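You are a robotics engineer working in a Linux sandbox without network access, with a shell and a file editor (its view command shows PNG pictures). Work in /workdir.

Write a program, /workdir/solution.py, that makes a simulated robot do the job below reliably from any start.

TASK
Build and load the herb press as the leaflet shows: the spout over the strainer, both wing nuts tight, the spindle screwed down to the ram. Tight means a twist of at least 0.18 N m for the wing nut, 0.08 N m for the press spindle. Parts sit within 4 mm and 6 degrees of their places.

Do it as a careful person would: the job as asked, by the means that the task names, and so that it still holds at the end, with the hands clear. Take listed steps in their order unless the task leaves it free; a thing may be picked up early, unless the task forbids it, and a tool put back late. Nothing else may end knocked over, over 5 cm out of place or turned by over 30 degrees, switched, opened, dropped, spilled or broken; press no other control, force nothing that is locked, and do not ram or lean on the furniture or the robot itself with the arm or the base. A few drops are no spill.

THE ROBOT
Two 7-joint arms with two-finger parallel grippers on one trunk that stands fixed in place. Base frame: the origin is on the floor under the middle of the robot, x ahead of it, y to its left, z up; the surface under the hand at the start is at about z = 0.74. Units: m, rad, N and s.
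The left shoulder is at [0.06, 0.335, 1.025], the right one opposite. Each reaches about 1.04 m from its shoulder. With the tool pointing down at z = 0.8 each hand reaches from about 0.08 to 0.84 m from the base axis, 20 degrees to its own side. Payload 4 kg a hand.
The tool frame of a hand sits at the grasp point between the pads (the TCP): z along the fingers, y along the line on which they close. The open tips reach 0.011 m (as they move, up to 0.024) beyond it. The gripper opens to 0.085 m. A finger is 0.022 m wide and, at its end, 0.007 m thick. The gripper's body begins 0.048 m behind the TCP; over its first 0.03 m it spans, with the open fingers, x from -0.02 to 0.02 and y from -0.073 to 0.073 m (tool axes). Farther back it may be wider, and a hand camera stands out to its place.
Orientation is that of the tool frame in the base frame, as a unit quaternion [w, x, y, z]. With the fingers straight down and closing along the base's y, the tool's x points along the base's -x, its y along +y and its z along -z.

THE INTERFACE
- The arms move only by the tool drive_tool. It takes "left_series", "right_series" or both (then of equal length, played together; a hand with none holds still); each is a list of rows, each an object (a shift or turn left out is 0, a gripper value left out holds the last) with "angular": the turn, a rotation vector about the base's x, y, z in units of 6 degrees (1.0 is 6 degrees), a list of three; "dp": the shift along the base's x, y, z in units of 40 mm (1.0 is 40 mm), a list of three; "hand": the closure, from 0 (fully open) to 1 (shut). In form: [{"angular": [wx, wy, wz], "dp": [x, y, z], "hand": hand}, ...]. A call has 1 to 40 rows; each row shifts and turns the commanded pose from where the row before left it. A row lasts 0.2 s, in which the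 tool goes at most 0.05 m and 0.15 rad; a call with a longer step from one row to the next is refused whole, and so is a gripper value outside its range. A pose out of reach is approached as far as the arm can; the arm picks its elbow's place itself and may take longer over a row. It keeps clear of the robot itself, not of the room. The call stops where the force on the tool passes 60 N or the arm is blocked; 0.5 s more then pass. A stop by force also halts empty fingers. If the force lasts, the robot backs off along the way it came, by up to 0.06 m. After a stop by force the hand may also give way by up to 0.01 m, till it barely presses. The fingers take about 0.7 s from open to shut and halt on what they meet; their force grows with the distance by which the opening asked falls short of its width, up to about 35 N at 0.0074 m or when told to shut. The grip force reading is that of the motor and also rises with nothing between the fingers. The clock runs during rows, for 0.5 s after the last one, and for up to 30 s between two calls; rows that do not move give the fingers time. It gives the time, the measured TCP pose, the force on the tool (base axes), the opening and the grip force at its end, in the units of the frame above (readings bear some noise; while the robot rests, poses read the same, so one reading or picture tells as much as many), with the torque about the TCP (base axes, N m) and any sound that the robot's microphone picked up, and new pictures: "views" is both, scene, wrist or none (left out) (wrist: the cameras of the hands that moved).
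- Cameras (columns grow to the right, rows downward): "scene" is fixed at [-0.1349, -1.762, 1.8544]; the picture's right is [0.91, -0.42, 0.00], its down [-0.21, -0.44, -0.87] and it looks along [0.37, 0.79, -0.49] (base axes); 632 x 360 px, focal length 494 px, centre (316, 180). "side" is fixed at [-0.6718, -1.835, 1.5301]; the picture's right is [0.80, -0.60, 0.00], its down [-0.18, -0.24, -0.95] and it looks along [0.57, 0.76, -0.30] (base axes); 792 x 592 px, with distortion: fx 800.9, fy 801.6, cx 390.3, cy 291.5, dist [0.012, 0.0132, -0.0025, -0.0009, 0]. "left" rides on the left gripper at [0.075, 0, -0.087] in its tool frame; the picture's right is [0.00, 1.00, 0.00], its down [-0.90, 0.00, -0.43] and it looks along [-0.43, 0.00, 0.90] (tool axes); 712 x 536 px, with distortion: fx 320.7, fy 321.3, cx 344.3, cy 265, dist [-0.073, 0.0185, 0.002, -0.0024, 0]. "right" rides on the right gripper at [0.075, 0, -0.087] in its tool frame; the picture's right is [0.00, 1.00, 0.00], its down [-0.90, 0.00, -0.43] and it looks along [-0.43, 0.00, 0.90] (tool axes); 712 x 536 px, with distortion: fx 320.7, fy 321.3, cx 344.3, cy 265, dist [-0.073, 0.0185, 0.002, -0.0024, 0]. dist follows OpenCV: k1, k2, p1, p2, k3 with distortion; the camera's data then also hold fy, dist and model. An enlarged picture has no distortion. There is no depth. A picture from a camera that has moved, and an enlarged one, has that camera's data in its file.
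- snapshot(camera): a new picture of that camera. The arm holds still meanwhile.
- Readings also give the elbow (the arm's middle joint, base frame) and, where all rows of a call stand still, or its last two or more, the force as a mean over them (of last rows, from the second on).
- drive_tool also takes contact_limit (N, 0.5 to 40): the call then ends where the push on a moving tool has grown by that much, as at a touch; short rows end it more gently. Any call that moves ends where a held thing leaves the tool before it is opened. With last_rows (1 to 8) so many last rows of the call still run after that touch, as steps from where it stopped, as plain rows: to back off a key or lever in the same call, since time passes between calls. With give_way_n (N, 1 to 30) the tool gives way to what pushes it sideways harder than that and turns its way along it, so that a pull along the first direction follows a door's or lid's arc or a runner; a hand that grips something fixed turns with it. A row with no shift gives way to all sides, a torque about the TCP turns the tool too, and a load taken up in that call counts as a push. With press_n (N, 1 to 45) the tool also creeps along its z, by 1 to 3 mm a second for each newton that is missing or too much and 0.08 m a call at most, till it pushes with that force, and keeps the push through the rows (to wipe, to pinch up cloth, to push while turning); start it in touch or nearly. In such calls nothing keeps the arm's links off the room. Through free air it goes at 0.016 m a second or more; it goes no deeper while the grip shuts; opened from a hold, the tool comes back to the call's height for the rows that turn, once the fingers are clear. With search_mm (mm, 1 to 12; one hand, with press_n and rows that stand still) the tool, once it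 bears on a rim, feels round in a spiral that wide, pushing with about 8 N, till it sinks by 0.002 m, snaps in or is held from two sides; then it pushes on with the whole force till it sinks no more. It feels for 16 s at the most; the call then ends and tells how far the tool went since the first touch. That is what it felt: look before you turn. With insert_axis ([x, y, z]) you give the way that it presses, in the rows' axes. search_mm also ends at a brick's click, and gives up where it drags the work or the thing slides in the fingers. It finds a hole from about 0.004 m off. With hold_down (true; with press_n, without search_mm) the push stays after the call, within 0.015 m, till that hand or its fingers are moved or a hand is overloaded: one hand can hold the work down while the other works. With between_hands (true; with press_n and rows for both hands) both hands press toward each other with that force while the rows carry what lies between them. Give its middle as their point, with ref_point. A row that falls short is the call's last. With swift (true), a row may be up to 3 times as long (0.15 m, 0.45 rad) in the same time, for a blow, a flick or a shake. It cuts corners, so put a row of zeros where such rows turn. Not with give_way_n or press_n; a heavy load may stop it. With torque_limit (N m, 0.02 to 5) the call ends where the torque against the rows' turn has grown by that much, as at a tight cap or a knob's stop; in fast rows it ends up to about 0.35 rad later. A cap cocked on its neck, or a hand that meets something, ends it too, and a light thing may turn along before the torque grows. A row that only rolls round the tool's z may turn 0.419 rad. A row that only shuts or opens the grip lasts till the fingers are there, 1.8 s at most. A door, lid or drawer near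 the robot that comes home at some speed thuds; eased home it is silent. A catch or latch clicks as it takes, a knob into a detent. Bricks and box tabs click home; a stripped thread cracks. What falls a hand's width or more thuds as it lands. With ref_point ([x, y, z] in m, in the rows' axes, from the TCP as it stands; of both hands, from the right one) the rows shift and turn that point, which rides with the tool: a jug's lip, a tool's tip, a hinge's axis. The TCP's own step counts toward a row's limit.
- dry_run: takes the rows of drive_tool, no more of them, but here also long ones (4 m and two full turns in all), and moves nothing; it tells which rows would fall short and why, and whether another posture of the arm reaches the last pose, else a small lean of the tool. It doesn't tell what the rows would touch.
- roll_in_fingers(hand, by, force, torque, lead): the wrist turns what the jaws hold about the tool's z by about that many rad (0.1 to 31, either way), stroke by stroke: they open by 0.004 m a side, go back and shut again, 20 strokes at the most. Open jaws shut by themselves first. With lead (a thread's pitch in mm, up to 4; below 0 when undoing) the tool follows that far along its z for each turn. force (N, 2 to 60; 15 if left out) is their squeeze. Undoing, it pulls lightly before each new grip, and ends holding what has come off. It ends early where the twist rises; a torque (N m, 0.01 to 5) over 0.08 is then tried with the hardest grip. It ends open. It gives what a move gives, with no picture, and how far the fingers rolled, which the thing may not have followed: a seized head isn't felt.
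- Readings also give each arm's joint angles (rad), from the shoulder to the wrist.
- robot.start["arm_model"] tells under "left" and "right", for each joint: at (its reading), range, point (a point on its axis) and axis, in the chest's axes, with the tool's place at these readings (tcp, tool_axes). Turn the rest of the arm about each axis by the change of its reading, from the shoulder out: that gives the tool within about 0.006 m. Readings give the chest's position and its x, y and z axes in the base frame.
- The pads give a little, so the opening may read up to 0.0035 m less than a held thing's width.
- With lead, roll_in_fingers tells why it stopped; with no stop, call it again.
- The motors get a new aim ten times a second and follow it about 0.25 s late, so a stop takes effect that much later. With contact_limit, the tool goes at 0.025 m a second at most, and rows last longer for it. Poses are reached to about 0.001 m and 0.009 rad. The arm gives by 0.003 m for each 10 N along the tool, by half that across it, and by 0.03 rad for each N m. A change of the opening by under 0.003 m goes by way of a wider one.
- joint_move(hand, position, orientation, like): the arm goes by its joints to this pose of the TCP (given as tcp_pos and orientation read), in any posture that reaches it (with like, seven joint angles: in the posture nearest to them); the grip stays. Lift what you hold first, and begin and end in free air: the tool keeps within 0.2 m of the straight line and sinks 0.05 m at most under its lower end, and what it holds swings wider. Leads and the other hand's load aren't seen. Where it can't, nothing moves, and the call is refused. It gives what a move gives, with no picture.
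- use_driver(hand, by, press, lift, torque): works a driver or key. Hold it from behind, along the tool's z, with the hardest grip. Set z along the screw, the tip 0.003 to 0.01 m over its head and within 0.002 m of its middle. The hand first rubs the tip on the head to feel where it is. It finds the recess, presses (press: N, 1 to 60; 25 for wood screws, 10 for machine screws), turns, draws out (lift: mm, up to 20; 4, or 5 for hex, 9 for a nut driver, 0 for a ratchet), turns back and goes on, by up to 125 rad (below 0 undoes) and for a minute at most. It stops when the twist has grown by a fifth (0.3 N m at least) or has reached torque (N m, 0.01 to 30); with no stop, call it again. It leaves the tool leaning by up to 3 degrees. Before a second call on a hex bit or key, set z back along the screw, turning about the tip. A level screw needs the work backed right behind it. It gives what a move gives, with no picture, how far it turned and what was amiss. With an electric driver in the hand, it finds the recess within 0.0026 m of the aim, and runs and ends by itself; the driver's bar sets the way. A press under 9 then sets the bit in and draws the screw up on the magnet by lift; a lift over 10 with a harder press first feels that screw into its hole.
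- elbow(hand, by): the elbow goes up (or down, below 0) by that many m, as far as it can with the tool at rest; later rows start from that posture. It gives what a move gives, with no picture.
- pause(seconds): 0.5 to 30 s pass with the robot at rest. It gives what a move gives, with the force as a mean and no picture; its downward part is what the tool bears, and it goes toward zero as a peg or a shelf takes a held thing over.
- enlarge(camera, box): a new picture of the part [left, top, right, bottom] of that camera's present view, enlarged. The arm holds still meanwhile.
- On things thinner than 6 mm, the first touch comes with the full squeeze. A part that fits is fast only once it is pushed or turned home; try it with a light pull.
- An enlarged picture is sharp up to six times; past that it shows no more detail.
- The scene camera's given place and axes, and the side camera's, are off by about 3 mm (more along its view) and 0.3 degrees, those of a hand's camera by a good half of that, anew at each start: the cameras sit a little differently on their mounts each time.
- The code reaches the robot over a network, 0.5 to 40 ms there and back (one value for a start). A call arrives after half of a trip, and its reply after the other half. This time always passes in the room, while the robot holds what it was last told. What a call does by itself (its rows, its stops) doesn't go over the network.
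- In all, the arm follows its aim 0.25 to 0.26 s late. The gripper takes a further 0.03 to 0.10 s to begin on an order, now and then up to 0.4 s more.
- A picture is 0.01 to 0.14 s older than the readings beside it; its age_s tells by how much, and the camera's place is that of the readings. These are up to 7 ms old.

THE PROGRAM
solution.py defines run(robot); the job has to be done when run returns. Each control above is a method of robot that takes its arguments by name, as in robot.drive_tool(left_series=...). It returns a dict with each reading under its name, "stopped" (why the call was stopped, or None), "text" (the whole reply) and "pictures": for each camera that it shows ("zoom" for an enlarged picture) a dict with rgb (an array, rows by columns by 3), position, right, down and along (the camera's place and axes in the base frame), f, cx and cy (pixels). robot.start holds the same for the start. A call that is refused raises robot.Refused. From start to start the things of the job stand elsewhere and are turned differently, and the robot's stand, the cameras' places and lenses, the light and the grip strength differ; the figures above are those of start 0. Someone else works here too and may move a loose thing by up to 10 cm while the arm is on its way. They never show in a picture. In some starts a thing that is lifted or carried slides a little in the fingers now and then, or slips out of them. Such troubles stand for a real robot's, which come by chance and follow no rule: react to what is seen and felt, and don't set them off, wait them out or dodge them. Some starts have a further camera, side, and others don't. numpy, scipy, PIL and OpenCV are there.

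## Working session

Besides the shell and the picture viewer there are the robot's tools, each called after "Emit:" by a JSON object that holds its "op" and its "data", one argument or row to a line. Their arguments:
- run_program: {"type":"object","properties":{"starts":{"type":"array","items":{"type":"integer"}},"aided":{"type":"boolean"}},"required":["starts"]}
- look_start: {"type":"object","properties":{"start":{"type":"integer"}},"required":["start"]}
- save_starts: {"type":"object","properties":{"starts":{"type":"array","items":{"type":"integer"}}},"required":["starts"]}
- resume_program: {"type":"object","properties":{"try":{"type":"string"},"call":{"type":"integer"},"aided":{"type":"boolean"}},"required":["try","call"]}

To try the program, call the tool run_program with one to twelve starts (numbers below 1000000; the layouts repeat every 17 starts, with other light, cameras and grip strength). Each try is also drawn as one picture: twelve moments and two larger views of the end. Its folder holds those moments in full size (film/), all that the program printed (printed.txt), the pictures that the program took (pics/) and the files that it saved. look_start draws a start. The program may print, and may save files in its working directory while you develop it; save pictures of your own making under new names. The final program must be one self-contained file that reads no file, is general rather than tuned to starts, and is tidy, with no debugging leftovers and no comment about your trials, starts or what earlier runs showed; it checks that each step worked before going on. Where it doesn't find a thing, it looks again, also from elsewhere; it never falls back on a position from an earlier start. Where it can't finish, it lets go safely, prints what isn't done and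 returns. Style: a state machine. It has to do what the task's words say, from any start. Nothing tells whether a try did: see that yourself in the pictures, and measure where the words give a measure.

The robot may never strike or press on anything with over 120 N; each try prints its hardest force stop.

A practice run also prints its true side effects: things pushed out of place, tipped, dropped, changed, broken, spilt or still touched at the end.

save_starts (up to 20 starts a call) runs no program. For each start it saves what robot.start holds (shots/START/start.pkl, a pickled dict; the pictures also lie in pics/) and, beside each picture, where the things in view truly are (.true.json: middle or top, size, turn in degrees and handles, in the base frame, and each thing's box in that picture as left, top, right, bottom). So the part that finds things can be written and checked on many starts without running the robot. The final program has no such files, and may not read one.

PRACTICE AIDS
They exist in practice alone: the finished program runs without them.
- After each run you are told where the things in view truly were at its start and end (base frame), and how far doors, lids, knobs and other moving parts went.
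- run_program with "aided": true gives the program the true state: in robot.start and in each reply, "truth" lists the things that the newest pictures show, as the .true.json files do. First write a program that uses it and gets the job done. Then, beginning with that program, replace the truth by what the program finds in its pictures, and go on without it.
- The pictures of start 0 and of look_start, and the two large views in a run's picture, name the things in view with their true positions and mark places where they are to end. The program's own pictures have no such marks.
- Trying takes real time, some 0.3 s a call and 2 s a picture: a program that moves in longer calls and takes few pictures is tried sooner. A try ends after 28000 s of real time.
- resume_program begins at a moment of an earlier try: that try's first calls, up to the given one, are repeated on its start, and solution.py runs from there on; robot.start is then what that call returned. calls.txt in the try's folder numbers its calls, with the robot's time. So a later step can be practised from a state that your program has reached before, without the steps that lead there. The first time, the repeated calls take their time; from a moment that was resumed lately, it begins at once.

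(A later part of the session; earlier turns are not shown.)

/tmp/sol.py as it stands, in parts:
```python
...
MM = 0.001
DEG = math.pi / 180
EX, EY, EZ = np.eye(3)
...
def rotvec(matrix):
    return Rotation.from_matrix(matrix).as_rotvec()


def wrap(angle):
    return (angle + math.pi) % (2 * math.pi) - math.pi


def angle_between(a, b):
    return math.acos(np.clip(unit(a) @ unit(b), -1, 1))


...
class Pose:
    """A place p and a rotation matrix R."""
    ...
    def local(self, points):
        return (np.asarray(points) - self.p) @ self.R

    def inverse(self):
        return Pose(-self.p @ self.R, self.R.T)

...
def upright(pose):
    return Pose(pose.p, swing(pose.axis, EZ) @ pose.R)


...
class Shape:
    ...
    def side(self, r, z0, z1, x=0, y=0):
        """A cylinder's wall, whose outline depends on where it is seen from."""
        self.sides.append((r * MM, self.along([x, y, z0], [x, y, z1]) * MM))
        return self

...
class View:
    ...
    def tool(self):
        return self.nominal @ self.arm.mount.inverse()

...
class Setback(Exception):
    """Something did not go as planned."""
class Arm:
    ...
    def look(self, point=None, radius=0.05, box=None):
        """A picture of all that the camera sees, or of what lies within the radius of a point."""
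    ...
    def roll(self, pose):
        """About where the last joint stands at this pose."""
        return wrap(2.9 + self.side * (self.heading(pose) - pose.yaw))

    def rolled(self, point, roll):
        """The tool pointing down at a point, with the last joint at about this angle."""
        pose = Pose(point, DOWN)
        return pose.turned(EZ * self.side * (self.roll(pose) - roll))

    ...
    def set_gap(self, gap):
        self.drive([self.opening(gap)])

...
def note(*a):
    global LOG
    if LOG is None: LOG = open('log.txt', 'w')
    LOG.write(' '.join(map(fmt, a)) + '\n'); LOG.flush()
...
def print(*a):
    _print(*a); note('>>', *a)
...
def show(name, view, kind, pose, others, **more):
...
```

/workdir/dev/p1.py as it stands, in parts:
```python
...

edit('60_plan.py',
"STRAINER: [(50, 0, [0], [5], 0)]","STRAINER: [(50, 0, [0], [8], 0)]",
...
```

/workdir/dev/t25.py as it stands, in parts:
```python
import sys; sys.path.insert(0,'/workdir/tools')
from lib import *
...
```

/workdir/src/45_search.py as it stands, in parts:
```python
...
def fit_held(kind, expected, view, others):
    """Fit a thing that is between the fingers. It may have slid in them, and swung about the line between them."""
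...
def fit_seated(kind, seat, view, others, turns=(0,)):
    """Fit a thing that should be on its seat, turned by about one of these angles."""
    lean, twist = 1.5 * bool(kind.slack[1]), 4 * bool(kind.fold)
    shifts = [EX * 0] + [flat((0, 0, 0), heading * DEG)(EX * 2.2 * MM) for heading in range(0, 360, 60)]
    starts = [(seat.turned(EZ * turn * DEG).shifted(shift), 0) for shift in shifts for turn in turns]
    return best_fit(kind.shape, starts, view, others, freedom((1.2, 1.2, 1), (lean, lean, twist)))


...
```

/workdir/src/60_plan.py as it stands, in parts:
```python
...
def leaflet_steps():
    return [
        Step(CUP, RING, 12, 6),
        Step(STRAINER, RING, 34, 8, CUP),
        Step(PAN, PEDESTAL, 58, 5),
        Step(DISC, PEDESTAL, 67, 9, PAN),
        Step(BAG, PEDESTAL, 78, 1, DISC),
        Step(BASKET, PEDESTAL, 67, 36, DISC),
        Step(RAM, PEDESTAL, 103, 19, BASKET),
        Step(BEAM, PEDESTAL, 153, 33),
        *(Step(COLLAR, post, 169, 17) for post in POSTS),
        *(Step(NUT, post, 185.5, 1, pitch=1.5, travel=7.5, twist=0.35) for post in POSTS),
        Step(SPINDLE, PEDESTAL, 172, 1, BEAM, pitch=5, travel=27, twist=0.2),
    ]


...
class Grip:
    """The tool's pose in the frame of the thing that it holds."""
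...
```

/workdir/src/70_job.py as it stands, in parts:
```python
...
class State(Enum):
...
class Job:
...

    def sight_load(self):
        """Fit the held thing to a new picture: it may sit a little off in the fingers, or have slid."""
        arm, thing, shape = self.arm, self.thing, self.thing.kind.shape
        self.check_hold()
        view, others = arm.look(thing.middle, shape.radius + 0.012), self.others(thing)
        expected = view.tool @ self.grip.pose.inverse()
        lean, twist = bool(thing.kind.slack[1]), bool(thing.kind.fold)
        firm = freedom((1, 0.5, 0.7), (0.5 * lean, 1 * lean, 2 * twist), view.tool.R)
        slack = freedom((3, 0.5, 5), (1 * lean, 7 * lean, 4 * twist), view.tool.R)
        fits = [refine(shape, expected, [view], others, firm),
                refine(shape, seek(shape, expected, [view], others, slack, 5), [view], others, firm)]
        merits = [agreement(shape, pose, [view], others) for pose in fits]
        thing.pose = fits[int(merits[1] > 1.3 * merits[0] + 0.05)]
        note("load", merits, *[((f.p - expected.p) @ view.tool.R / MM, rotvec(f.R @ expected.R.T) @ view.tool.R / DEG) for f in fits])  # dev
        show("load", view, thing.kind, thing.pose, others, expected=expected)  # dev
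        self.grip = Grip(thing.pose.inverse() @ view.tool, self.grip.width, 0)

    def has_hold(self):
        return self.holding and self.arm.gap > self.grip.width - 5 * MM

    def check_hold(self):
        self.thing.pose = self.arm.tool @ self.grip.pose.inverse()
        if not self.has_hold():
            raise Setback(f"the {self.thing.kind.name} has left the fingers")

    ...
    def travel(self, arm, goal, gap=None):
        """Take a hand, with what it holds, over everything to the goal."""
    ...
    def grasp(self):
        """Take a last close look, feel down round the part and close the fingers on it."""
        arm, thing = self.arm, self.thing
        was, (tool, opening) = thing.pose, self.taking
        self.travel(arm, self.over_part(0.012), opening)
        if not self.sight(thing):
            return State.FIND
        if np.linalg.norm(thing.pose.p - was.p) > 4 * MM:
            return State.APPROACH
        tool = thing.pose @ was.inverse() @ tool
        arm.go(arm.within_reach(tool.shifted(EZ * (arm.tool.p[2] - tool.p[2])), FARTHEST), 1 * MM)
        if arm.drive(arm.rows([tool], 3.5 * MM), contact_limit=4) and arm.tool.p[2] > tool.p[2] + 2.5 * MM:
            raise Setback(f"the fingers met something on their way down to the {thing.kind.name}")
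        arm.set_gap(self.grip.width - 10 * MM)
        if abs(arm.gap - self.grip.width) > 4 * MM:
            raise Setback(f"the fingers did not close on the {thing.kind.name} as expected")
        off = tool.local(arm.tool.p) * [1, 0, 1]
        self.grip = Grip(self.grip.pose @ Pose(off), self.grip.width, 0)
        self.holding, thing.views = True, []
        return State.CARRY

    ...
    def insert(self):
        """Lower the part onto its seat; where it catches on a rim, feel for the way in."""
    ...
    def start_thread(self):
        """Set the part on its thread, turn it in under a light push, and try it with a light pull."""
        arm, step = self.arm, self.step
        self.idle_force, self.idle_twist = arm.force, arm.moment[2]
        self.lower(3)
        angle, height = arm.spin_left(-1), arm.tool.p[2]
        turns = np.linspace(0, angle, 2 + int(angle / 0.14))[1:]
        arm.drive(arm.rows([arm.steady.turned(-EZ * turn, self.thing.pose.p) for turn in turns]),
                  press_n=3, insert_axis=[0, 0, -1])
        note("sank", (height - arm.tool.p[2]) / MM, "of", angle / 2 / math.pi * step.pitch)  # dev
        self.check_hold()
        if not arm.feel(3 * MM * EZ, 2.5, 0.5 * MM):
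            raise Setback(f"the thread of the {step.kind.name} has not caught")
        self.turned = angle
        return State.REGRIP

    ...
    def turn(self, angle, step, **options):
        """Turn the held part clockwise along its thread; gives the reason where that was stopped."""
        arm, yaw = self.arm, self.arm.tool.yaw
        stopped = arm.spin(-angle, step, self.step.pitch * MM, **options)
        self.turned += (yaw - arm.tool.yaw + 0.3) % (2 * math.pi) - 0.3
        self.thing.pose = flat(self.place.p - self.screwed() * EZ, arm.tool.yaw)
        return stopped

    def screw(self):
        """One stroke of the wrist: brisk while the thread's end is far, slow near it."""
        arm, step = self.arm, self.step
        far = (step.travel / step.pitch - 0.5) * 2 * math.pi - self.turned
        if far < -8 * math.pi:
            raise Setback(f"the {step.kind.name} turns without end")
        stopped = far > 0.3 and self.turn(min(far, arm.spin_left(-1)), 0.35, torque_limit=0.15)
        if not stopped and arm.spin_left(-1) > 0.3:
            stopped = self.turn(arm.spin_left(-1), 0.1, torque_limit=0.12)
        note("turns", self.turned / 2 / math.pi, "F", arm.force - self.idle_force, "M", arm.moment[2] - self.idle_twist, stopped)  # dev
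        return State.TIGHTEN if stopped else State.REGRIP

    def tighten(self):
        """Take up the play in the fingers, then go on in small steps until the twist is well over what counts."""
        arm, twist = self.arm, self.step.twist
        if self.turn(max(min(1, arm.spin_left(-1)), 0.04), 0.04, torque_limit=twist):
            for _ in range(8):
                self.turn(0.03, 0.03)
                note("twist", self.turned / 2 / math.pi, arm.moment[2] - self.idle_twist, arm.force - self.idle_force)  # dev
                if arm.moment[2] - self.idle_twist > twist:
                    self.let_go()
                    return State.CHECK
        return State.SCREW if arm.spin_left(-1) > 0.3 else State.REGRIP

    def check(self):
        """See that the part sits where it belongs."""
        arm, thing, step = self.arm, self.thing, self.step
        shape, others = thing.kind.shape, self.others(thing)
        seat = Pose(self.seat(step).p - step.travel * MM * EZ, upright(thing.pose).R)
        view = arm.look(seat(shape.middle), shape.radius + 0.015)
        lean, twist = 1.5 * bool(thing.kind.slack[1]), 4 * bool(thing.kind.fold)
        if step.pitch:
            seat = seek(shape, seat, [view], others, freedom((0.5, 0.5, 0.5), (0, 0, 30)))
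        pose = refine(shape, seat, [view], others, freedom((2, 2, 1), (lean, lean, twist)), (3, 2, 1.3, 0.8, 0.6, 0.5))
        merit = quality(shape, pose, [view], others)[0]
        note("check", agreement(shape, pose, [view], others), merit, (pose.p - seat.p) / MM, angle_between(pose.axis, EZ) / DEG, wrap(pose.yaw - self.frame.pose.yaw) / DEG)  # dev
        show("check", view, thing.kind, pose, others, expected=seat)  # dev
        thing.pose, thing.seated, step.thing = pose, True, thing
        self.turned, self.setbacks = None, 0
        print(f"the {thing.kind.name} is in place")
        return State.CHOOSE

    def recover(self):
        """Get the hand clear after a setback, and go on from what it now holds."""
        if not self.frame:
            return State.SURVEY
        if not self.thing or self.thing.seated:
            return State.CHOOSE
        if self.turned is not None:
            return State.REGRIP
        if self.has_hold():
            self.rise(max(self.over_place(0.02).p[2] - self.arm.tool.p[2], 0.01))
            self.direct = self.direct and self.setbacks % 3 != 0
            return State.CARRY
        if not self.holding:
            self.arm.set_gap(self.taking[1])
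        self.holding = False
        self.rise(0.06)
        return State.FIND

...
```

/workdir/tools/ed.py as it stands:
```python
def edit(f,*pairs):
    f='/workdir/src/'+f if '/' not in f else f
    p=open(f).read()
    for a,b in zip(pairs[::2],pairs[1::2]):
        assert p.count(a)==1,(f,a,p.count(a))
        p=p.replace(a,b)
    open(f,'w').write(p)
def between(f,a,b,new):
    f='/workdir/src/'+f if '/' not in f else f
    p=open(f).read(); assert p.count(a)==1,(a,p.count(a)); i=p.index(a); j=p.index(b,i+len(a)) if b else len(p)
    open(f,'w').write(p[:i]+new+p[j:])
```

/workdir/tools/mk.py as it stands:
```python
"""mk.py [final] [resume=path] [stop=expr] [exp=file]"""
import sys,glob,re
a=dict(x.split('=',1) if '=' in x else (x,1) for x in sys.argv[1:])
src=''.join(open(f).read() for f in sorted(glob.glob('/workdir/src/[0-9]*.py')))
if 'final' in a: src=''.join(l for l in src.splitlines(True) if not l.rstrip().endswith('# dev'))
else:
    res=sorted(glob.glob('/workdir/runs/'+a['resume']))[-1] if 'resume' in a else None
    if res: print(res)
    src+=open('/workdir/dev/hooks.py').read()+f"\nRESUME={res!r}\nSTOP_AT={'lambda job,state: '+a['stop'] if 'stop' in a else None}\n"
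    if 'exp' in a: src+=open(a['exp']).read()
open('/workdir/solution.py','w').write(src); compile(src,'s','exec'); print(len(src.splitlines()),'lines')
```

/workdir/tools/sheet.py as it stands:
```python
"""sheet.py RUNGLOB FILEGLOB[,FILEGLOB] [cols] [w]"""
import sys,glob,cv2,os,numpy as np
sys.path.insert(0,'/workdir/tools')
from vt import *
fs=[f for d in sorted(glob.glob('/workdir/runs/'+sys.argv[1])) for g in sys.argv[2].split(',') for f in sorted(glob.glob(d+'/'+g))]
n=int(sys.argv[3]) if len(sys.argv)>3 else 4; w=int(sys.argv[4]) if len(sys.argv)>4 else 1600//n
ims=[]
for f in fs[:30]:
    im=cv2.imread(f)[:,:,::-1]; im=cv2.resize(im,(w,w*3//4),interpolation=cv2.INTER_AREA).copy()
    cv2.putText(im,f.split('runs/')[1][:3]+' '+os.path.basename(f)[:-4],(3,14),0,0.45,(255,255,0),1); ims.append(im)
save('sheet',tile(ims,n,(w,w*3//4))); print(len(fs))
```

```bash
cd /workdir && cat > /tmp/e.py <<'EOF'
import sys; sys.path.insert(0,'/workdir/tools')
from ed import *
between('70_job.py','    def sight_load(self):','    def check_hold(self):','''    def sight_load(self):
        """Fit the held thing to a new picture: it may sit a little off in the fingers, or have slid."""
        arm, thing = self.arm, self.thing
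        self.check_hold()
        view, others = arm.look(thing.middle, thing.kind.shape.radius + 0.012), self.others(thing)
        expected = view.tool @ self.grip.pose.inverse()
        merit, thing.pose = fit_held(thing.kind, expected, view, others)
        note("load", merit, (thing.pose.p - expected.p) @ view.tool.R / MM, rotvec(thing.pose.R @ expected.R.T) @ view.tool.R / DEG)  # dev
        show("load", view, thing.kind, thing.pose, others, expected=expected)  # dev
        self.grip = Grip(thing.pose.inverse() @ view.tool, self.grip.width, 0)

    def close_fingers(self):
        width = self.grip.width
        self.arm.set_gap(width - 10 * MM)
        if abs(self.arm.gap - width) > min(4 * MM, width / 2):
            raise Setback(f"the fingers did not close on the {self.thing.kind.name} as expected")
        self.holding = True

    def has_hold(self):
        return self.holding and self.arm.gap > max(self.grip.width - 5 * MM, self.grip.width / 2)

''')
edit('70_job.py','''        arm.set_gap(self.grip.width - 10 * MM)
        if abs(arm.gap - self.grip.width) > 4 * MM:
            raise Setback(f"the fingers did not close on the {thing.kind.name} as expected")
        off = tool.local(arm.tool.p) * [1, 0, 1]
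        self.grip = Grip(self.grip.pose @ Pose(off), self.grip.width, 0)
        self.holding, thing.views = True, []
''','''        self.close_fingers()
        off = tool.local(arm.tool.p) * [1, 0, 1]
        self.grip, thing.views = Grip(self.grip.pose @ Pose(off), self.grip.width, 0), []
''','''        arm.set_gap(self.grip.width - 10 * MM)
        if abs(arm.gap - self.grip.width) > 4 * MM:
            raise Setback(f"the fingers did not close on the {kind.name} as expected")
        self.holding = True
''','''        self.close_fingers()
''','''                  press_n=3, insert_axis=[0, 0, -1])''','''                  press_n=3, insert_axis=[0, 0, -1], torque_limit=0.2)''',
'''(step.travel / step.pitch - 0.5)''','''(step.travel / step.pitch - 0.6)''',
'''            for _ in range(8):
                self.turn(0.03, 0.03)
''','''            for _ in range(10):
                self.turn(0.06 / self.step.pitch, 0.1)
''')
between('70_job.py','    def check(self):','    def recover(self):','''    def check(self):
        """See that the part sits where it belongs, if need be from a second side."""
        arm, thing, step = self.arm, self.thing, self.step
        kind, others = thing.kind, self.others(thing)
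        seat = Pose(self.seat(step).p - step.travel * MM * EZ, upright(thing.pose).R)
        for least in (kind.least, 0.7 * kind.least):
            view = arm.look(seat(kind.shape.middle), kind.shape.radius + 0.015)
            merit, pose = fit_seated(kind, seat, view, others, range(-30, 31, 10) if step.pitch else (0,))
            note("check", merit, (pose.p - seat.p) / MM, angle_between(pose.axis, EZ) / DEG, wrap(pose.yaw - self.frame.pose.yaw) / DEG)  # dev
            show("check", view, thing.kind, pose, others, expected=seat)  # dev
            if merit > least:
                thing.pose, thing.seated, step.thing = pose, True, thing
                self.turned, self.setbacks = None, 0
                print(f"the {kind.name} is in place")
                return State.CHOOSE
            self.travel(arm, arm.rolled(seat.p + 0.14 * EZ, -math.copysign(1, arm.roll(arm.tool))))
        raise Setback(f"the {kind.name} is not seen in its place")

''')
edit('60_plan.py','travel=27,','travel=26.5,')
EOF
python /tmp/e.py && python tools/mk.py
```

```text
1908 lines
```

Emit:
{"op": "run_program", "data": {
  "starts": [22,23,24],
  "aided": true
}}

```text
start 22: the program ran to its end; ended at 359 s after 169 calls; force stops 0; side effects: none; picture: runs/021_start22/film.png
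truly, at the start (base frame, m): press frame middle [0.577, 0.033, 0.833], turned 80.0 degrees; oil cup middle [0.594, 0.254, 0.76], turned 43.0 degrees; brass strainer middle [0.823, 0.03, 0.749], turned 20.0 degrees; drip pan middle [0.66, 0.381, 0.757], turned 78.0 degrees; drain disc middle [0.541, 0.363, 0.75], turned -86.0 degrees; herb bag middle [0.762, 0.14, 0.752], turned -5.0 degrees; stave basket middle [0.754, -0.148, 0.767], turned 118.0 degrees; press ram middle [0.493, -0.146, 0.761], turned -169.0 degrees; press beam middle [0.615, -0.472, 0.758], turned 132.0 degrees; brass collar middle [0.668, -0.122, 0.744], turned -54.0 degrees; brass collar middle [0.565, -0.277, 0.749], turned -46.0 degrees; wing nut middle [0.785, -0.03, 0.75], turned 6.0 degrees; wing nut middle [0.565, -0.137, 0.75], turned -116.0 degrees; press spindle middle [0.839, -0.209, 0.779], turned 91.0 degrees; teal parts tray middle [0.64, 0.315, 0.746], turned -86.0 degrees; cream parts tray middle [0.645, -0.315, 0.76], turned -90.0 degrees
truly, at the end (base frame, m): press frame middle [0.577, 0.033, 0.833], turned 80.0 degrees; oil cup middle [0.632, 0.023, 0.767], turned 78.0 degrees; brass strainer middle [0.633, 0.023, 0.783], turned 25.0 degrees; drip pan middle [0.66, 0.217, 0.763], turned -149.0 degrees; drain disc middle [0.541, 0.363, 0.75], turned -86.0 degrees; herb bag middle [0.762, 0.14, 0.752], turned -5.0 degrees; stave basket middle [0.754, -0.148, 0.767], turned 118.0 degrees; press ram middle [0.493, -0.146, 0.761], turned -169.0 degrees; press beam middle [0.615, -0.472, 0.758], turned 132.0 degrees; brass collar middle [0.668, -0.122, 0.744], turned -54.0 degrees; brass collar middle [0.565, -0.277, 0.749], turned -46.0 degrees; wing nut middle [0.785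, -0.03, 0.75], turned 6.0 degrees; wing nut middle [0.565, -0.137, 0.75], turned -116.0 degrees; press spindle middle [0.839, -0.209, 0.779], turned 91.0 degrees; teal parts tray middle [0.64, 0.315, 0.746], turned -86.0 degrees
truly, parts that move: white mailer front wall turns from 90 (shut) to 0 (open) degrees: 0 at the start, 0 to 0 on the way, 0 at the end; white mailer left front ear turns from 90 (shut) to 0 (open) degrees: -0 at the start, -0 to -0 on the way, -0 at the end; white mailer back wall turns from 90 (shut) to 0 (open) degrees: -0 at the start, -0 to -0 on the way, -0 at the end
the oil cup is in place
the strainer is in place
carry: the left arm was stopped: stopped in row 19 (left hand): the held thing left the tool; the commanded pose is now the measured one
grasp: the fingers met something on their way down to the drip pan
grasp: the fingers met something on their way down to the drip pan
grasp: the fingers met something on their way down to the drip pan
grasp: the fingers met something on their way down to the drip pan
grasp: the fingers met something on their way down to the drip pan
grasp: the fingers met something on their way down to the drip pan
grasp: the fingers met something on their way down to the drip pan
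grasp: the fingers met something on their way down to the drip pan
Not done: drip pan, drain disc, herb bag, stave basket, ram, beam, collar, collar, wing nut, wing nut, spindle

start 23: the program ran to its end; ended at 791 s after 393 calls; force stops 0; side effects: none; picture: runs/021_start23/film.png
truly, at the start (base frame, m): press frame middle [0.613, -0.053, 0.833], turned 83.0 degrees; oil cup middle [0.453, 0.002, 0.755], turned -173.0 degrees; brass strainer middle [0.607, 0.12, 0.749], turned -77.0 degrees; drip pan middle [0.563, 0.345, 0.757], turned -106.0 degrees; drain disc middle [0.506, 0.227, 0.75], turned 3.0 degrees; herb bag middle [0.604, 0.228, 0.757], turned -15.0 degrees; stave basket middle [0.647, -0.28, 0.772], turned 104.0 degrees; press ram middle [0.545, -0.261, 0.766], turned -141.0 degrees; press beam middle [0.577, -0.397, 0.767], turned 160.0 degrees; brass collar middle [0.546, -0.359, 0.749], turned 82.0 degrees; brass collar middle [0.667, -0.398, 0.749], turned -49.0 degrees; wing nut middle [0.553, -0.523, 0.75], turned -172.0 degrees; wing nut middle [0.464, -0.28, 0.755], turned -100.0 degrees; press spindle middle [0.403, -0.096, 0.779], turned -68.0 degrees; cream parts tray middle [0.545, -0.315, 0.76], turned -90.0 degrees; teal parts tray middle [0.544, 0.302, 0.746], turned -89.0 degrees
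truly, at the end (base frame, m): press frame middle [0.563, -0.033, 0.833], turned 110.0 degrees; oil cup middle [0.615, -0.015, 0.767], turned -123.0 degrees; brass strainer middle [0.616, -0.015, 0.783], turned -27.0 degrees; drip pan middle [0.549, -0.039, 0.81], turned 107.0 degrees; drain disc middle [0.536, -0.043, 0.813], turned 56.0 degrees; herb bag middle [0.533, -0.041, 0.831], turned 9.0 degrees; stave basket middle [0.535, -0.042, 0.835], turned 84.0 degrees; press ram middle [0.534, -0.042, 0.865], turned -117.0 degrees; press beam middle [0.537, -0.043, 0.903], turned -70.0 degrees; brass collar middle [0.565, -0.118, 0.913], turned 103.0 degrees; brass collar middle [0.51, 0.032, 0.913], turned -41.0 degrees; wing nut middle [0.51, 0.032, 0.936], turned -8.0 degrees; wing nut middle [0.564, -0.118, 0.928], turned 7.0 degrees; press spindle middle [0.403, -0.096, 0.779], turned -68.0 degrees; cream parts tray middle [0.545, -0.315, 0.76], turned -90.0 degrees; teal parts tray middle [0.544, 0.302, 0.746], turned -89.0 degrees
the oil cup is in place
the strainer is in place
the drip pan is in place
the drain disc is in place
the herb bag is in place
the stave basket is in place
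the ram is in place
the beam is in place
the collar is in place
the collar is in place
the wing nut is in place
start_thread: the thread of the wing nut has not caught
carry: the right arm was stopped: stopped in row 40 (right hand): the arm was blocked; the commanded pose is now the measured one
carry: the right arm was stopped: stopped in row 6 (right hand): the arm was blocked; the commanded pose is now the measured one
carry: the right arm was stopped: stopped in row 7 (right hand): the held thing left the tool; the commanded pose is now the measured one
find: the wing nut is not to be seen
find: the wing nut is not to be seen
find: the wing nut is not to be seen
find: the wing nut is not to be seen
find: the wing nut is not to be seen
Not done: wing nut, spindle

start 24: the program ran to its end; ended at 359 s after 169 calls; force stops 0; side effects: none; picture: runs/021_start24/film.png
truly, at the start (base frame, m): press frame middle [0.627, -0.011, 0.833], turned -94.0 degrees; oil cup middle [0.571, 0.404, 0.76], turned 138.0 degrees; brass strainer middle [0.637, 0.156, 0.749], turned 99.0 degrees; drip pan middle [0.679, 0.328, 0.757], turned 9.0 degrees; drain disc middle [0.458, 0.1, 0.745], turned -177.0 degrees; herb bag middle [0.816, 0.082, 0.752], turned 42.0 degrees; stave basket middle [0.439, -0.042, 0.767], turned -25.0 degrees; press ram middle [0.61, -0.28, 0.766], turned -90.0 degrees; press beam middle [0.586, -0.447, 0.761], turned 92.0 degrees; brass collar middle [0.414, -0.354, 0.744], turned 155.0 degrees; brass collar middle [0.431, -0.399, 0.744], turned 99.0 degrees; wing nut middle [0.77, -0.017, 0.75], turned -2.0 degrees; wing nut middle [0.54, -0.173, 0.75], turned -15.0 degrees; press spindle middle [0.705, -0.25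, 0.784], turned -73.0 degrees; cream parts tray middle [0.595, -0.315, 0.76], turned -90.0 degrees; teal parts tray middle [0.579, 0.333, 0.746], turned -87.0 degrees
truly, at the end (base frame, m): press frame middle [0.627, -0.011, 0.833], turned -94.0 degrees; oil cup middle [0.572, -0.007, 0.767], turned -166.0 degrees; brass strainer middle [0.572, -0.006, 0.783], turned -9.0 degrees; drip pan middle [0.682, 0.333, 0.757], turned 1.0 degrees; drain disc middle [0.458, 0.1, 0.745], turned -177.0 degrees; herb bag middle [0.816, 0.082, 0.752], turned 42.0 degrees; stave basket middle [0.439, -0.042, 0.767], turned -25.0 degrees; press ram middle [0.61, -0.28, 0.766], turned -90.0 degrees; press beam middle [0.586, -0.447, 0.761], turned 92.0 degrees; brass collar middle [0.414, -0.354, 0.744], turned 155.0 degrees; brass collar middle [0.431, -0.399, 0.744], turned 99.0 degrees; wing nut middle [0.77, -0.017, 0.75], turned -2.0 degrees; wing nut middle [0.54, -0.173, 0.75], turned -15.0 degrees; press spindle middle [0.705, -0.25, 0.784], turned -73.0 degrees; teal parts tray middle [0.579, 0.333, 0.746], turned -87.0 degrees; cream parts tray middle [0.595, -0.315, 0.76], turned -90.0 degrees
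the oil cup is in place
the strainer is in place
grasp: the fingers met something on their way down to the drip pan
grasp: the fingers met something on their way down to the drip pan
grasp: the fingers met something on their way down to the drip pan
grasp: the fingers met something on their way down to the drip pan
grasp: the fingers met something on their way down to the drip pan
grasp: the fingers met something on their way down to the drip pan
grasp: the fingers met something on their way down to the drip pan
grasp: the fingers met something on their way down to the drip pan
grasp: the fingers met something on their way down to the drip pan
Not done: drip pan, drain disc, herb bag, stave basket, ram, beam, collar, collar, wing nut, wing nut, spindle
```

```bash
cd /workdir && grep -n '' runs/021_start24/log.txt | sed -n '/APPROACH drip/,$p' | head -42 | cut -c1-260; echo; grep -n '' runs/021_start22/log.txt | sed -n '/APPROACH drip/,$p' | head -60 | cut -c1-260
```

```text
112:## APPROACH drip pan call 60 real 188 cpu 48
113:      . 61 147 l 30  [0.6882 0.2926 0.8542] yaw -166 gap 17.5 F [-0.40 -0.10 0.00] M [0.00 0.00 -0.02] q [-0.17 0.99 -0.56 1.02 0.49 1.25 -0.57]
114:sight drip pan 0.414 [2.01 -0.25 0.52]
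115:   resting [0.10 -0.08 0.76] 0.881 propped  0.702 0.618
116:   resting [1.62 -0.70 1.65] 2.83 propped  0.749 0.713
117:   at [0.6790 0.3416 0.7466] yaw 4.2 tilt 2.83 views 1 0.405
118:      true [-1.57 -0.50 -1.45] yaw 9 tilt 1 foot 0.745 
119:plan left cost 0.104 grip 0 0.004 direct True open 0.018 yaw -176 lean 2.83
120:## GRASP drip pan call 63 real 198 cpu 50
121:      . 64 151 l 9  [0.6835 0.2912 0.8084] yaw -176 gap 17.5 F [-0.10 -0.90 0.40] M [0.03 0.01 -0.02] q [-0.17 1.09 -0.60 0.99 0.56 1.26 -0.44]
122:sight drip pan 0.385 [-2.27 1.47 -2.72]
123:   resting [1.40 -0.87 1.21] 2.99 propped  0.648 0.487
124:   resting [0.06 0.09 -0.24] 0.85 propped  0.643 0.7
125:   at [0.6773 0.3425 0.7448] yaw 4.5 tilt 0.85 views 1 0.39
126:      true [0.73 -1.32 0.43] yaw 9 tilt 1 foot 0.745 
127:      . 66 152 l 3  [0.6809 0.2915 0.8079] yaw -176 gap 17.5 F [-0.50 0.00 0.70] M [-0.03 0.01 -0.01] q [-0.19 1.04 -0.60 1.09 0.57 1.16 -0.47]
128:      . 67 155 l 9 {'contact_limit': 4} [0.6824 0.2917 0.7922] yaw -176 gap 17.5 F [-0.70 0.00 2.20] M [-0.01 0.01 0.04] q [-0.18 1.07 -0.58 1.09 0.58 1.14 -0.47] stopped in row 8 (left hand): the force on the tool changed by as much as was asked; the comm
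129:>> grasp: the fingers met something on their way down to the drip pan
130:## RECOVER drip pan call 67 real 204 cpu 50
131:      . 68 155 l 1  [0.6824 0.2917 0.7922] yaw -176 gap 17.5 F [0.00 0.00 2.80] M [-0.05 -0.04 0.00] q [-0.18 1.07 -0.58 1.09 0.58 1.14 -0.47]
132:      . 69 157 l 5  [0.6814 0.2920 0.8522] yaw -176 gap 17.5 F [-0.60 -1.00 0.10] M [-0.02 0.02 0.01] q [-0.18 0.99 -0.60 1.04 0.53 1.25 -0.44]
133:## FIND drip pan call 69 real 206 cpu 50
134:      . 70 162 l 18  [0.6768 0.3428 1.0186] yaw 81 gap 85.1 F [-0.70 0.30 -0.40] M [0.00 0.00 0.01] q [-0.29 0.95 -0.98 0.70 0.75 1.73 1.44]
135:      . 72 168 l 28  [0.6772 0.3434 1.0203] yaw -107 gap 85.1 F [-0.40 0.30 -1.20] M [-0.02 0.02 -0.03] q [-0.18 0.85 -0.49 0.71 0.36 1.64 -1.41]
136:found drip pan 0.801 [0.6776 0.3421 0.7455] 8 1
137:## CHOOSE  call 73 real 216 cpu 51
138:plan left cost 0.175 grip 0 0.004 direct True open 0.018 yaw -172 lean 0.808
139:## APPROACH drip pan call 73 real 217 cpu 52
140:      . 74 173 l 13  [0.6837 0.2922 0.8560] yaw -171 gap 17.7 F [0.40 1.10 -0.50] M [-0.01 -0.01 -0.01] q [-0.21 1.00 -0.67 1.04 0.57 1.26 -0.53]
141:sight drip pan 0.423 [1.43 -0.44 0.60]
142:   resting [0.10 -0.14 0.36] 0.26 propped  0.745 0.769
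143:   resting [1.32 -0.66 1.23] 3.23 propped  0.72 0.721
144:   at [0.6791 0.3416 0.7462] yaw 3.8 tilt 3.23 views 1 0.412
145:      true [-1.58 0.62 -0.90] yaw 9 tilt 1 foot 0.745 
146:plan left cost 0.0986 grip 0 0.004 direct True open 0.018 yaw -176 lean 3.23
147:## GRASP drip pan call 76 real 222 cpu 53
148:      . 77 176 l 8  [0.6837 0.2910 0.8095] yaw -177 gap 17.7 F [-0.20 0.30 -0.10] M [0.00 0.00 -0.02] q [-0.18 1.10 -0.67 0.98 0.63 1.29 -0.46]
149:sight drip pan 0.387 [-1.37 1.19 -1.24]
150:   resting [1.37 -0.77 1.27] 3.02 propped  0.628 0.516
151:   resting [0.5455 -0.7846 1.0571] 0.421 propped  0.654 0.76
152:   at [0.6782 0.3420 0.7461] yaw 4.5 tilt 0.421 views 1 0.398
153:      true [-0.13 -0.04 -1.02] yaw 9 tilt 1 foot 0.745 

112:## APPROACH drip pan call 60 real 184 cpu 49
113:      . 61 141 l 20  [0.6312 0.4320 0.8549] yaw -162 gap 17.3 F [-0.30 0.60 -0.60] M [0.03 0.03 0.01] q [-0.29 0.82 -0.23 1.26 0.20 1.07 -0.27]
114:sight drip pan 0.494 [0.08 0.22 -0.41]
115:   resting [0.05 0.15 0.35] 0.434 propped  0.768 0.759
116:   at [0.6471 0.3840 0.7454] yaw 77.2 tilt 0.434 views 5 0.404
117:      true [0.26 -0.07 -0.38] yaw 78 tilt 1 foot 0.745 
118:plan left cost 0.036 grip 0 0.004 direct True open 0.018 yaw -163 lean 0.434
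119:## GRASP drip pan call 63 real 192 cpu 51
120:      . 64 145 l 8  [0.6318 0.4311 0.8071] yaw -163 gap 17.3 F [0.80 -0.40 -0.80] M [0.01 -0.02 -0.01] q [-0.29 0.89 -0.24 1.31 0.23 0.97 -0.28]
121:sight drip pan 0.44 [-0.02 0.28 0.34]
122:   resting [0.04 0.16 0.35] 0.28 propped  0.68 0.69
123:   at [0.6471 0.3840 0.7453] yaw 76.9 tilt 0.28 views 6 0.334
124:      true [0.27 -0.06 -0.35] yaw 78 tilt 1 foot 0.745 
125:      . 66 148 l 8 {'contact_limit': 4} [0.6327 0.4317 0.7813] yaw -163 gap 17.3 F [-1.00 0.00 0.20] M [0.02 0.01 0.02] q [-0.29 0.93 -0.23 1.32 0.24 0.92 -0.29]
126:      . 67 149 l 1  [0.6330 0.4309 0.7812] yaw -163 gap 4.4 F [0.00 -0.30 -0.30] M [0.07 0.02 -0.01] q [-0.29 0.93 -0.23 1.32 0.24 0.92 -0.28]
127:## CARRY drip pan call 67 real 199 cpu 51
128:aim 0.0648
129:carry True [0.5500 0.0379 0.7982] tool yaw -160
130:      . 68 154 l 22  [0.5320 0.0820 0.9894] yaw -160 gap 0.0 F [1.10 -2.30 -2.50] M [0.17 0.01 -0.02] q [0.32 0.60 -0.31 1.24 0.18 1.33 -0.97] heard: thud stopped in row 19 (left hand): the held thing left the tool; the commanded pose is now the measured o
131:>> carry: the left arm was stopped: stopped in row 19 (left hand): the held thing left the tool; the commanded pose is now the measured one
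132:## RECOVER drip pan call 68 real 205 cpu 52
133:      . 69 155 l 5  [0.5328 0.0838 1.0454] yaw -160 gap 0.0 F [0.30 0.00 0.20] M [-0.01 -0.01 0.00] q [0.33 0.57 -0.30 1.10 0.17 1.49 -0.95]
134:## FIND drip pan call 69 real 207 cpu 52
135:      . 70 161 l 20  [0.6472 0.3849 1.0181] yaw 85 gap 85.0 F [0.20 -0.40 -0.50] M [0.00 0.01 0.00] q [-0.35 0.79 -0.67 0.89 0.45 1.58 1.51]
136:      . 72 167 l 28  [0.6462 0.3849 1.0229] yaw -103 gap 85.0 F [0.30 0.30 0.40] M [0.01 -0.02 -0.01] q [-0.12 0.71 -0.06 0.90 0.04 1.53 -1.27]
137:found drip pan 0.601 [0.6534 0.2268 0.7437] 28 6
138:## CHOOSE  call 73 real 216 cpu 53
139:plan left cost 0.122 grip 0 0.004 direct True open 0.018 yaw 147 lean 5.7
140:## APPROACH drip pan call 73 real 217 cpu 53
141:      . 74 173 l 19  [0.6809 0.2722 0.8567] yaw 147 gap 17.4 F [-0.40 -0.30 -1.20] M [-0.01 -0.01 0.00] q [-0.16 0.97 -0.50 1.03 0.33 1.21 0.32]
142:sight drip pan 0.318 [0.54 -0.75 -3.17]
143:   resting [-0.65 -0.44 -1.37] 5.43 propped poorer 0.314 0.46
144:   at [0.6531 0.2268 0.7436] yaw 27.4 tilt 5.43 views 3 0.274
145:      true [0.62 0.60 6.51] yaw -150 tilt 175 foot 0.743 
146:plan left cost 0.0612 grip 0 0.004 direct True open 0.018 yaw 87.2 lean 5.43
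147:## GRASP drip pan call 76 real 222 cpu 54
148:      . 77 177 l 16  [0.6043 0.2320 0.8074] yaw 87 gap 17.4 F [0.60 -1.10 -0.20] M [-0.02 0.02 -0.02] q [-0.25 0.95 -0.72 1.40 0.57 1.00 1.06]
149:sight drip pan 0.396 [0.36 -0.53 -1.99]
150:   resting [0.50 0.70 -1.67] 5.55 propped  0.236 0.269
151:   resting [1.36 1.02 -3.25] 4.66 propped poorer 0.221 0.555
152:   at [0.6535 0.2262 0.7417] yaw 35.5 tilt 4.66 views 1 0.393
153:      true [-0.92 0.34 8.37] yaw -150 tilt 175 foot 0.743 
154:      . 79 180 l 3  [0.6034 0.2243 0.8075] yaw 95 gap 17.4 F [0.40 -0.20 0.00] M [-0.04 -0.05 0.02] q [-0.21 0.93 -0.68 1.43 0.55 0.96 0.91]
155:      . 80 181 l 9 {'contact_limit': 4} [0.6039 0.2246 0.7978] yaw 95 gap 17.4 F [-0.60 0.60 1.30] M [-0.05 0.01 -0.02] q [-0.21 0.94 -0.67 1.43 0.56 0.94 0.91] stopped in row 5 (left hand): the force on the tool changed by as much as was asked; the comman
156:>> grasp: the fingers met something on their way down to the drip pan
157:## RECOVER drip pan call 80 real 229 cpu 55
158:      . 81 182 l 1  [0.6039 0.2246 0.7977] yaw 95 gap 17.4 F [0.20 -0.20 1.10] M [-0.04 -0.01 0.01] q [-0.21 0.94 -0.67 1.43 0.56 0.94 0.91]
159:      . 82 183 l 5  [0.6042 0.2256 0.8583] yaw 95 gap 17.4 F [-0.30 0.40 -0.20] M [-0.06 0.00 -0.02] q [-0.23 0.86 -0.71 1.38 0.50 1.07 0.95]
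160:## FIND drip pan call 82 real 231 cpu 55
161:      . 83 186 l 9  [0.6534 0.2251 1.0197] yaw 70 gap 85.1 F [0.10 0.30 -1.40] M [0.00 -0.05 -0.01] q [-0.09 0.85 -0.78 0.81 0.55 1.63 1.48]
162:      . 85 193 l 28  [0.6530 0.2277 1.0190] yaw -119 gap 85.1 F [0.40 -0.60 0.00] M [0.01 0.00 -0.02] q [0.09 0.76 -0.20 0.84 0.14 1.55 -1.31]
163:found drip pan 0.572 [0.6541 0.2266 0.7438] 31 4
164:## CHOOSE  call 86 real 241 cpu 56
165:plan left cost 0.102 grip 0 0.004 direct True open 0.018 yaw 150 lean 4.45
166:## APPROACH drip pan call 86 real 242 cpu 57
167:      . 87 198 l 17  [0.6777 0.2737 0.8556] yaw 151 gap 17.5 F [0.10 0.10 0.90] M [-0.01 0.01 0.01] q [-0.18 0.94 -0.55 1.11 0.41 1.15 0.20]
168:sight drip pan 0.322 [1.84 0.75 -15.73]
169:   resting [-1.35 -0.74 -2.85] 4.73 propped poorer 0.31 0.446
170:   at [0.6544 0.2263 0.7422] yaw 29.2 tilt 4.73 views 3 0.236
171:      true [-0.58 1.06 7.88] yaw -150 tilt 175 foot 0.743 
```

```bash
cd /workdir && python tools/sheet.py '021_start2[24]' 'v0[5-8]*pan.jpg' 4
```

```text
10
```

View /workdir/view/sheet.png

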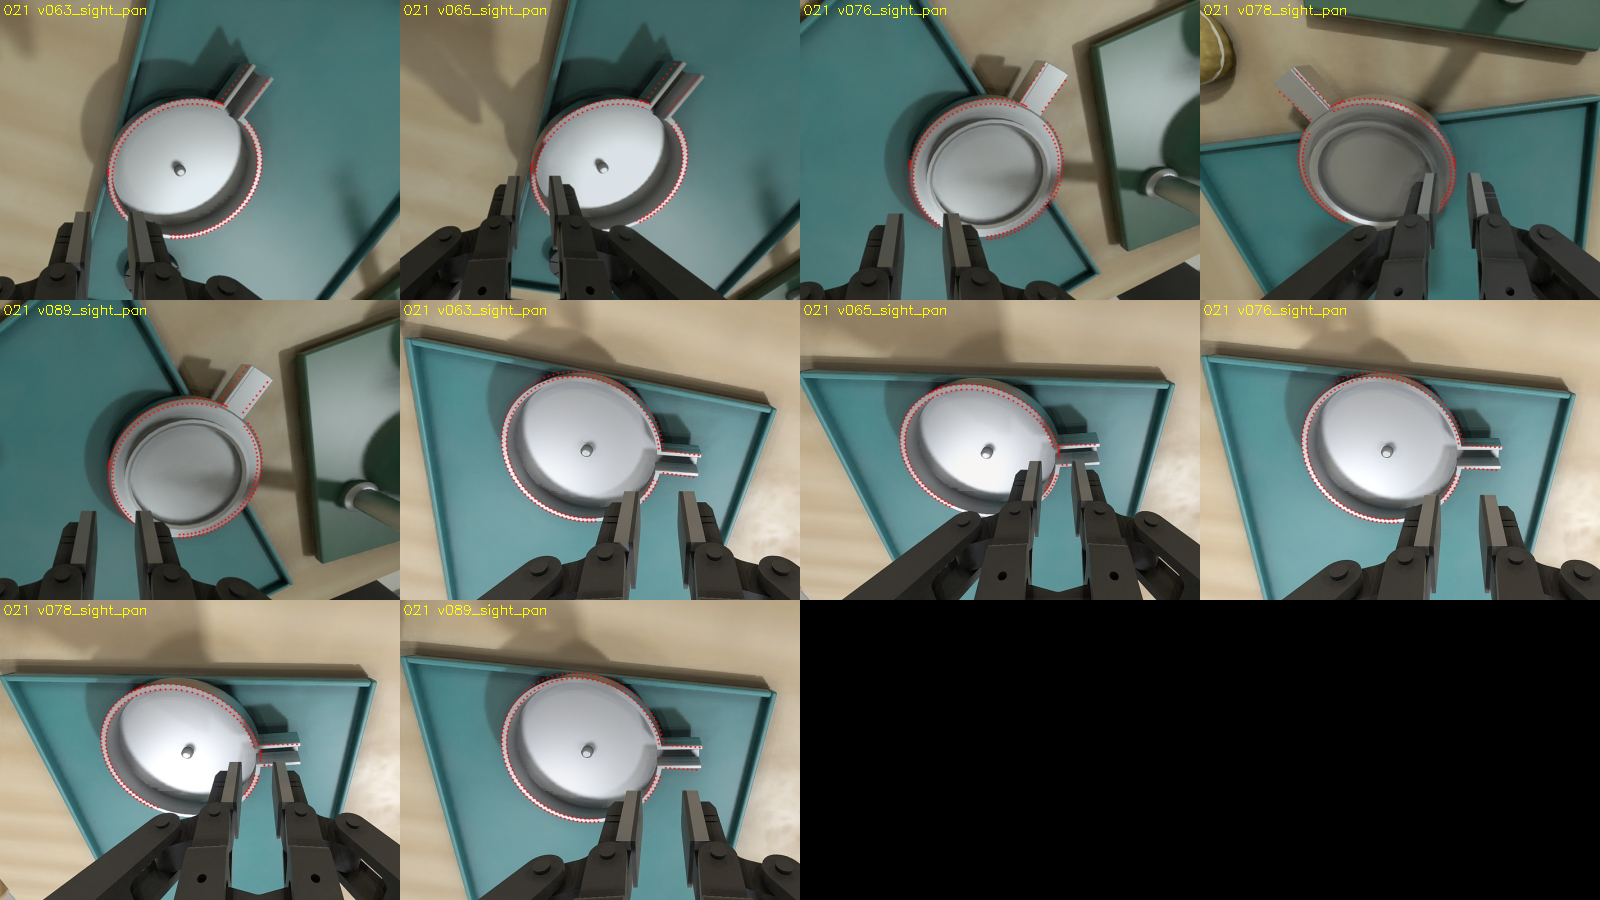

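```bash
cd /workdir && cat runs/019_start20/printed.txt | cut -c1-260 | head -12; grep -n '' runs/018_start20/log.txt | sed -n '/GRASP drip/,/CARRY drip/p' | grep -E "gap|true|  at" | cut -c1-170 | head -30; grep -A8 'CARRY drip' runs/018_start19/log.txt | cut -c1-200 | head -30
```

```text
rim 10.5 0 0 z -0.224 rose -0.3 gap 4 F [-0.10 -0.60 0.90] tilt 0 | up None gap 4 off [0.76 0.05 0.17] tilt 1 yaw 0.0 F [-0.10 0.70 -1.10] M [-0.04 -0.07 -0.03]
rim 10.5 12 0 z -0.181 rose 0.1 gap 4 F [-0.10 -0.80 -0.90] tilt 1 | up None gap 4 off [-0.94 0.02 0.83] tilt 1 yaw 0.0 F [0.70 -0.50 -1.80] M [-0.06 -0.09 0.01]
rim 14 0 0 z -0.0235 rose 0.4 gap 3.9 F [-0.90 -0.30 -0.30] tilt 0 | up None gap 3.9 off [0.64 0.06 0.66] tilt 1 yaw 0.0 F [0.60 0.10 -1.80] M [-0.03 -0.09 -0.02]
rim 10.5 -24 0 z -0.503 rose 0.9 gap 4.3 F [-0.10 0.00 0.20] tilt 1 | up None gap 4.3 off [0.39 -0.75 -0.09] tilt 2 yaw 0.0 F [0.10 -0.60 -1.60] M [-0.03 -0.07 0.02]
peg 9.3 0 0 z 0.476 rose 0.4 gap 7.8 F [-0.70 -0.50 3.50] tilt 0 | up None gap 7.8 off [0.10 0.29 0.02] tilt 0 yaw 0.0 F [0.80 0.00 -2.10] M [0.04 -0.02 0.02]
peg 11.3 0 0 z -1.52 rose 0.3 gap 7.8 F [1.00 0.20 3.10] tilt 0 | up None gap 7.8 off [-0.25 -0.09 0.19] tilt 0 yaw 1.0 F [-0.30 0.10 -1.90] M [0.01 0.00 -0.01]
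peg 9.3 12 0 z 0.819 rose 0 gap 7.8 F [0.40 0.10 -0.30] tilt 0 | up None gap 7.8 off [0.06 0.08 0.35] tilt 1 yaw 0.0 F [-0.40 -0.80 -1.70] M [0.01 -0.02 -0.01]
peg 10.3 12 3.5 z -0.581 rose 0.2 gap 7.8 F [-0.70 0.50 2.50] tilt 0 | up None gap 7.8 off [-0.13 -0.13 0.30] tilt 1 yaw 0.0 F [0.70 -0.50 -2.00] M [0.02 0.00 0.03]
127:      . 70 153 l 6  [0.6380 0.2637 0.8081] yaw -87 gap 21.7 F [-0.10 -0.30 0.60] M [0.02 0.01 0.01] q [0.06 0.94 -0.33 1.23 0.52 1.13 -2.14]
130:   at [0.6365 0.2673 0.7450] yaw -116.7 tilt 0 views 7 0.538
131:      true [0.09 -0.10 -0.00] yaw -118 tilt 0 foot 0.745 
132:      . 72 155 l 3  [0.6365 0.2638 0.8082] yaw -87 gap 21.7 F [-0.20 0.50 -0.30] M [-0.01 0.00 0.01] q [0.06 0.94 -0.33 1.23 0.51 1.13 -2.15]
133:      . 73 157 l 8 {'contact_limit': 4} [0.6358 0.2630 0.7810] yaw -87 gap 21.7 F [0.30 -1.00 1.60] M [0.00 -0.02 0.00] q [0.07 0.98 -0.31 1.25 0.52 1.07 -2.16]
134:      . 74 158 l 1  [0.6363 0.2625 0.7847] yaw -86 gap 0.1 F [-0.60 -0.30 6.80] M [0.02 0.04 0.00] q [0.07 0.97 -0.31 1.25 0.52 1.07 -2.17]
137:      . 75 160 l 1  [0.6358 0.2627 0.7847] yaw -86 gap 22.0 F [0.10 0.50 0.30] M [0.00 -0.02 -0.03] q [0.07 0.97 -0.31 1.24 0.52 1.08 -2.17]
138:      . 76 161 l 5  [0.6371 0.2664 0.8399] yaw -86 gap 22.0 F [0.30 0.30 -0.60] M [0.01 0.02 -0.03] q [0.06 0.90 -0.31 1.20 0.48 1.18 -2.11]
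140:      . 77 168 l 31  [0.6357 0.2633 1.0208] yaw 73 gap 85.2 F [-0.70 0.00 -0.10] M [0.03 0.01 0.00] q [-0.28 0.92 -1.19 0.93 0.84 1.70 1.30]
141:      . 78 170 l 3  [0.6374 0.2683 1.0203] yaw 73 gap 85.2 F [0.00 -0.20 0.90] M [-0.01 -0.02 0.00] q [-0.29 0.92 -1.19 0.91 0.84 1.71 1.31]
142:      . 80 176 l 28  [0.6378 0.2682 1.0204] yaw -115 gap 85.2 F [0.70 0.90 0.20] M [0.00 -0.02 0.01] q [-0.14 0.76 -0.61 0.93 0.41 1.55 -1.47]
147:      . 82 180 l 9  [0.6363 0.2634 0.8561] yaw -88 gap 21.6 F [-0.90 0.50 0.10] M [0.01 -0.01 0.00] q [0.04 0.90 -0.37 1.15 0.50 1.27 -2.08]
150:   at [0.6360 0.2676 0.7450] yaw -116.9 tilt 0 views 3 0.567
151:      true [-0.42 -0.46 0.00] yaw -118 tilt 0 foot 0.745 
154:      . 85 183 l 6  [0.6362 0.2645 0.8048] yaw -87 gap 21.6 F [0.30 0.90 -0.90] M [0.01 0.01 0.02] q [0.05 0.95 -0.35 1.24 0.55 1.12 -2.16]
157:   at [0.6360 0.2676 0.7450] yaw -116.6 tilt 0 views 4 0.553
158:      true [-0.38 -0.37 0.00] yaw -118 tilt 0 foot 0.745 
159:      . 87 185 l 7 {'contact_limit': 4} [0.6357 0.2661 0.7822] yaw -87 gap 21.6 F [0.20 -0.50 -0.20] M [0.01 -0.03 0.00] q [0.05 0.98 -0.34 1.25 0.55 1.08 -2.18]
160:      . 88 187 l 1  [0.6371 0.2648 0.7855] yaw -87 gap 0.0 F [-0.30 -0.10 1.70] M [0.01 0.02 -0.01] q [0.05 0.98 -0.34 1.24 0.54 1.09 -2.17] stopped in row 1 (left ha
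163:      . 89 188 l 1  [0.6370 0.2648 0.7853] yaw -87 gap 22.1 F [-0.10 0.50 0.00] M [0.00 -0.01 -0.02] q [0.05 0.98 -0.34 1.24 0.54 1.09 -2.17]
164:      . 90 189 l 5  [0.6389 0.2636 0.8454] yaw -87 gap 22.1 F [0.10 -1.00 -0.10] M [-0.01 0.00 0.01] q [0.05 0.90 -0.35 1.19 0.50 1.21 -2.12]
166:      . 91 197 l 31  [0.6338 0.2676 1.0207] yaw 73 gap 85.0 F [-0.20 -0.60 -0.70] M [-0.02 0.01 0.03] q [-0.29 0.92 -1.21 0.94 0.85 1.71 1.29]
167:      . 93 203 l 28  [0.6367 0.2679 1.0208] yaw -115 gap 85.0 F [-0.60 -0.40 -0.40] M [-0.02 0.00 0.03] q [-0.15 0.76 -0.63 0.93 0.42 1.56 -1.49]
172:      . 95 208 l 9  [0.6376 0.2649 0.8581] yaw -89 gap 21.7 F [-0.40 0.90 -0.50] M [-0.02 0.00 0.01] q [0.04 0.90 -0.39 1.15 0.53 1.27 -2.09]
175:   at [0.6369 0.2669 0.7450] yaw -117.0 tilt 0 views 3 0.57
176:      true [-0.29 -0.76 0.00] yaw -119 tilt 0 foot 0.745 
179:      . 98 210 l 6  [0.6369 0.2637 0.8044] yaw -87 gap 21.7 F [0.00 -0.80 -0.50] M [-0.01 0.03 -0.03] q [0.03 0.95 -0.38 1.23 0.56 1.13 -2.17]
182:   at [0.6368 0.2670 0.7450] yaw -116.8 tilt 0 views 4 0.535
183:      true [-0.16 -0.83 0.00] yaw -119 tilt 0 foot 0.745 
184:      . 100 213 l 7 {'contact_limit': 4} [0.6364 0.2622 0.7807] yaw -87 gap 21.7 F [0.20 -0.60 1.20] M [-0.02 -0.01 -0.03] q [0.05 0.99 -0.36 1.25 0.57 1.09 -2.20]
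## CARRY drip pan call 68 real 219 cpu 41
aim 0.455
carry True [0.5488 0.0301 0.7979] tool yaw -96.9
      . 69 147 l 39  [0.4995 0.3103 0.9763] yaw 69 gap 0.0 F [0.10 -0.10 0.50] M [0.08 -0.04 -0.01] q [-0.51 0.51 -0.84 1.60 0.39 1.21 1.52] stopped in row 8 (left hand): the held thing left the tool;
>> carry: the left arm was stopped: stopped in row 8 (left hand): the held thing left the tool; the commanded pose is now the measured one
## RECOVER drip pan call 69 real 225 cpu 43
      . 70 148 l 5  [0.4989 0.3097 1.0365] yaw 70 gap 0.0 F [0.00 0.20 0.60] M [-0.03 -0.05 -0.01] q [-0.52 0.45 -0.86 1.47 0.34 1.37 1.57]
## FIND drip pan call 70 real 227 cpu 43
      . 71 151 l 6  [0.5000 0.3111 1.0196] yaw 77 gap 85.4 F [0.30 0.10 -0.10] M [-0.01 -0.01 -0.02] q [-0.49 0.46 -0.81 1.51 0.34 1.32 1.44]
--
## CARRY drip pan call 82 real 254 cpu 46
aim 0.451
carry True [0.5488 0.0301 0.7979] tool yaw -96.9
      . 83 184 l 40  [0.5472 0.0305 0.8553] yaw -97 gap 7.8 F [0.40 -0.40 -1.60] M [-0.02 -0.01 -0.01] q [0.50 0.80 -0.09 1.29 0.07 1.06 -2.04]
## ALIGN drip pan call 83 real 272 cpu 48
frame 0.412 [-0.45 0.35 -0.00] -0.201
      true [0.19 -0.67 0.31] yaw 143 tilt 0 foot 0.74 
load (0.742 0.744) ([0.30 -0.09 -0.11] [-0.07 -0.06 0.10]) ([0.36 -0.06 -0.17] [-0.51 0.01 -0.09])
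      true [-0.35 -0.28 0.10] yaw 145 tilt 0 foot 0.821 
```

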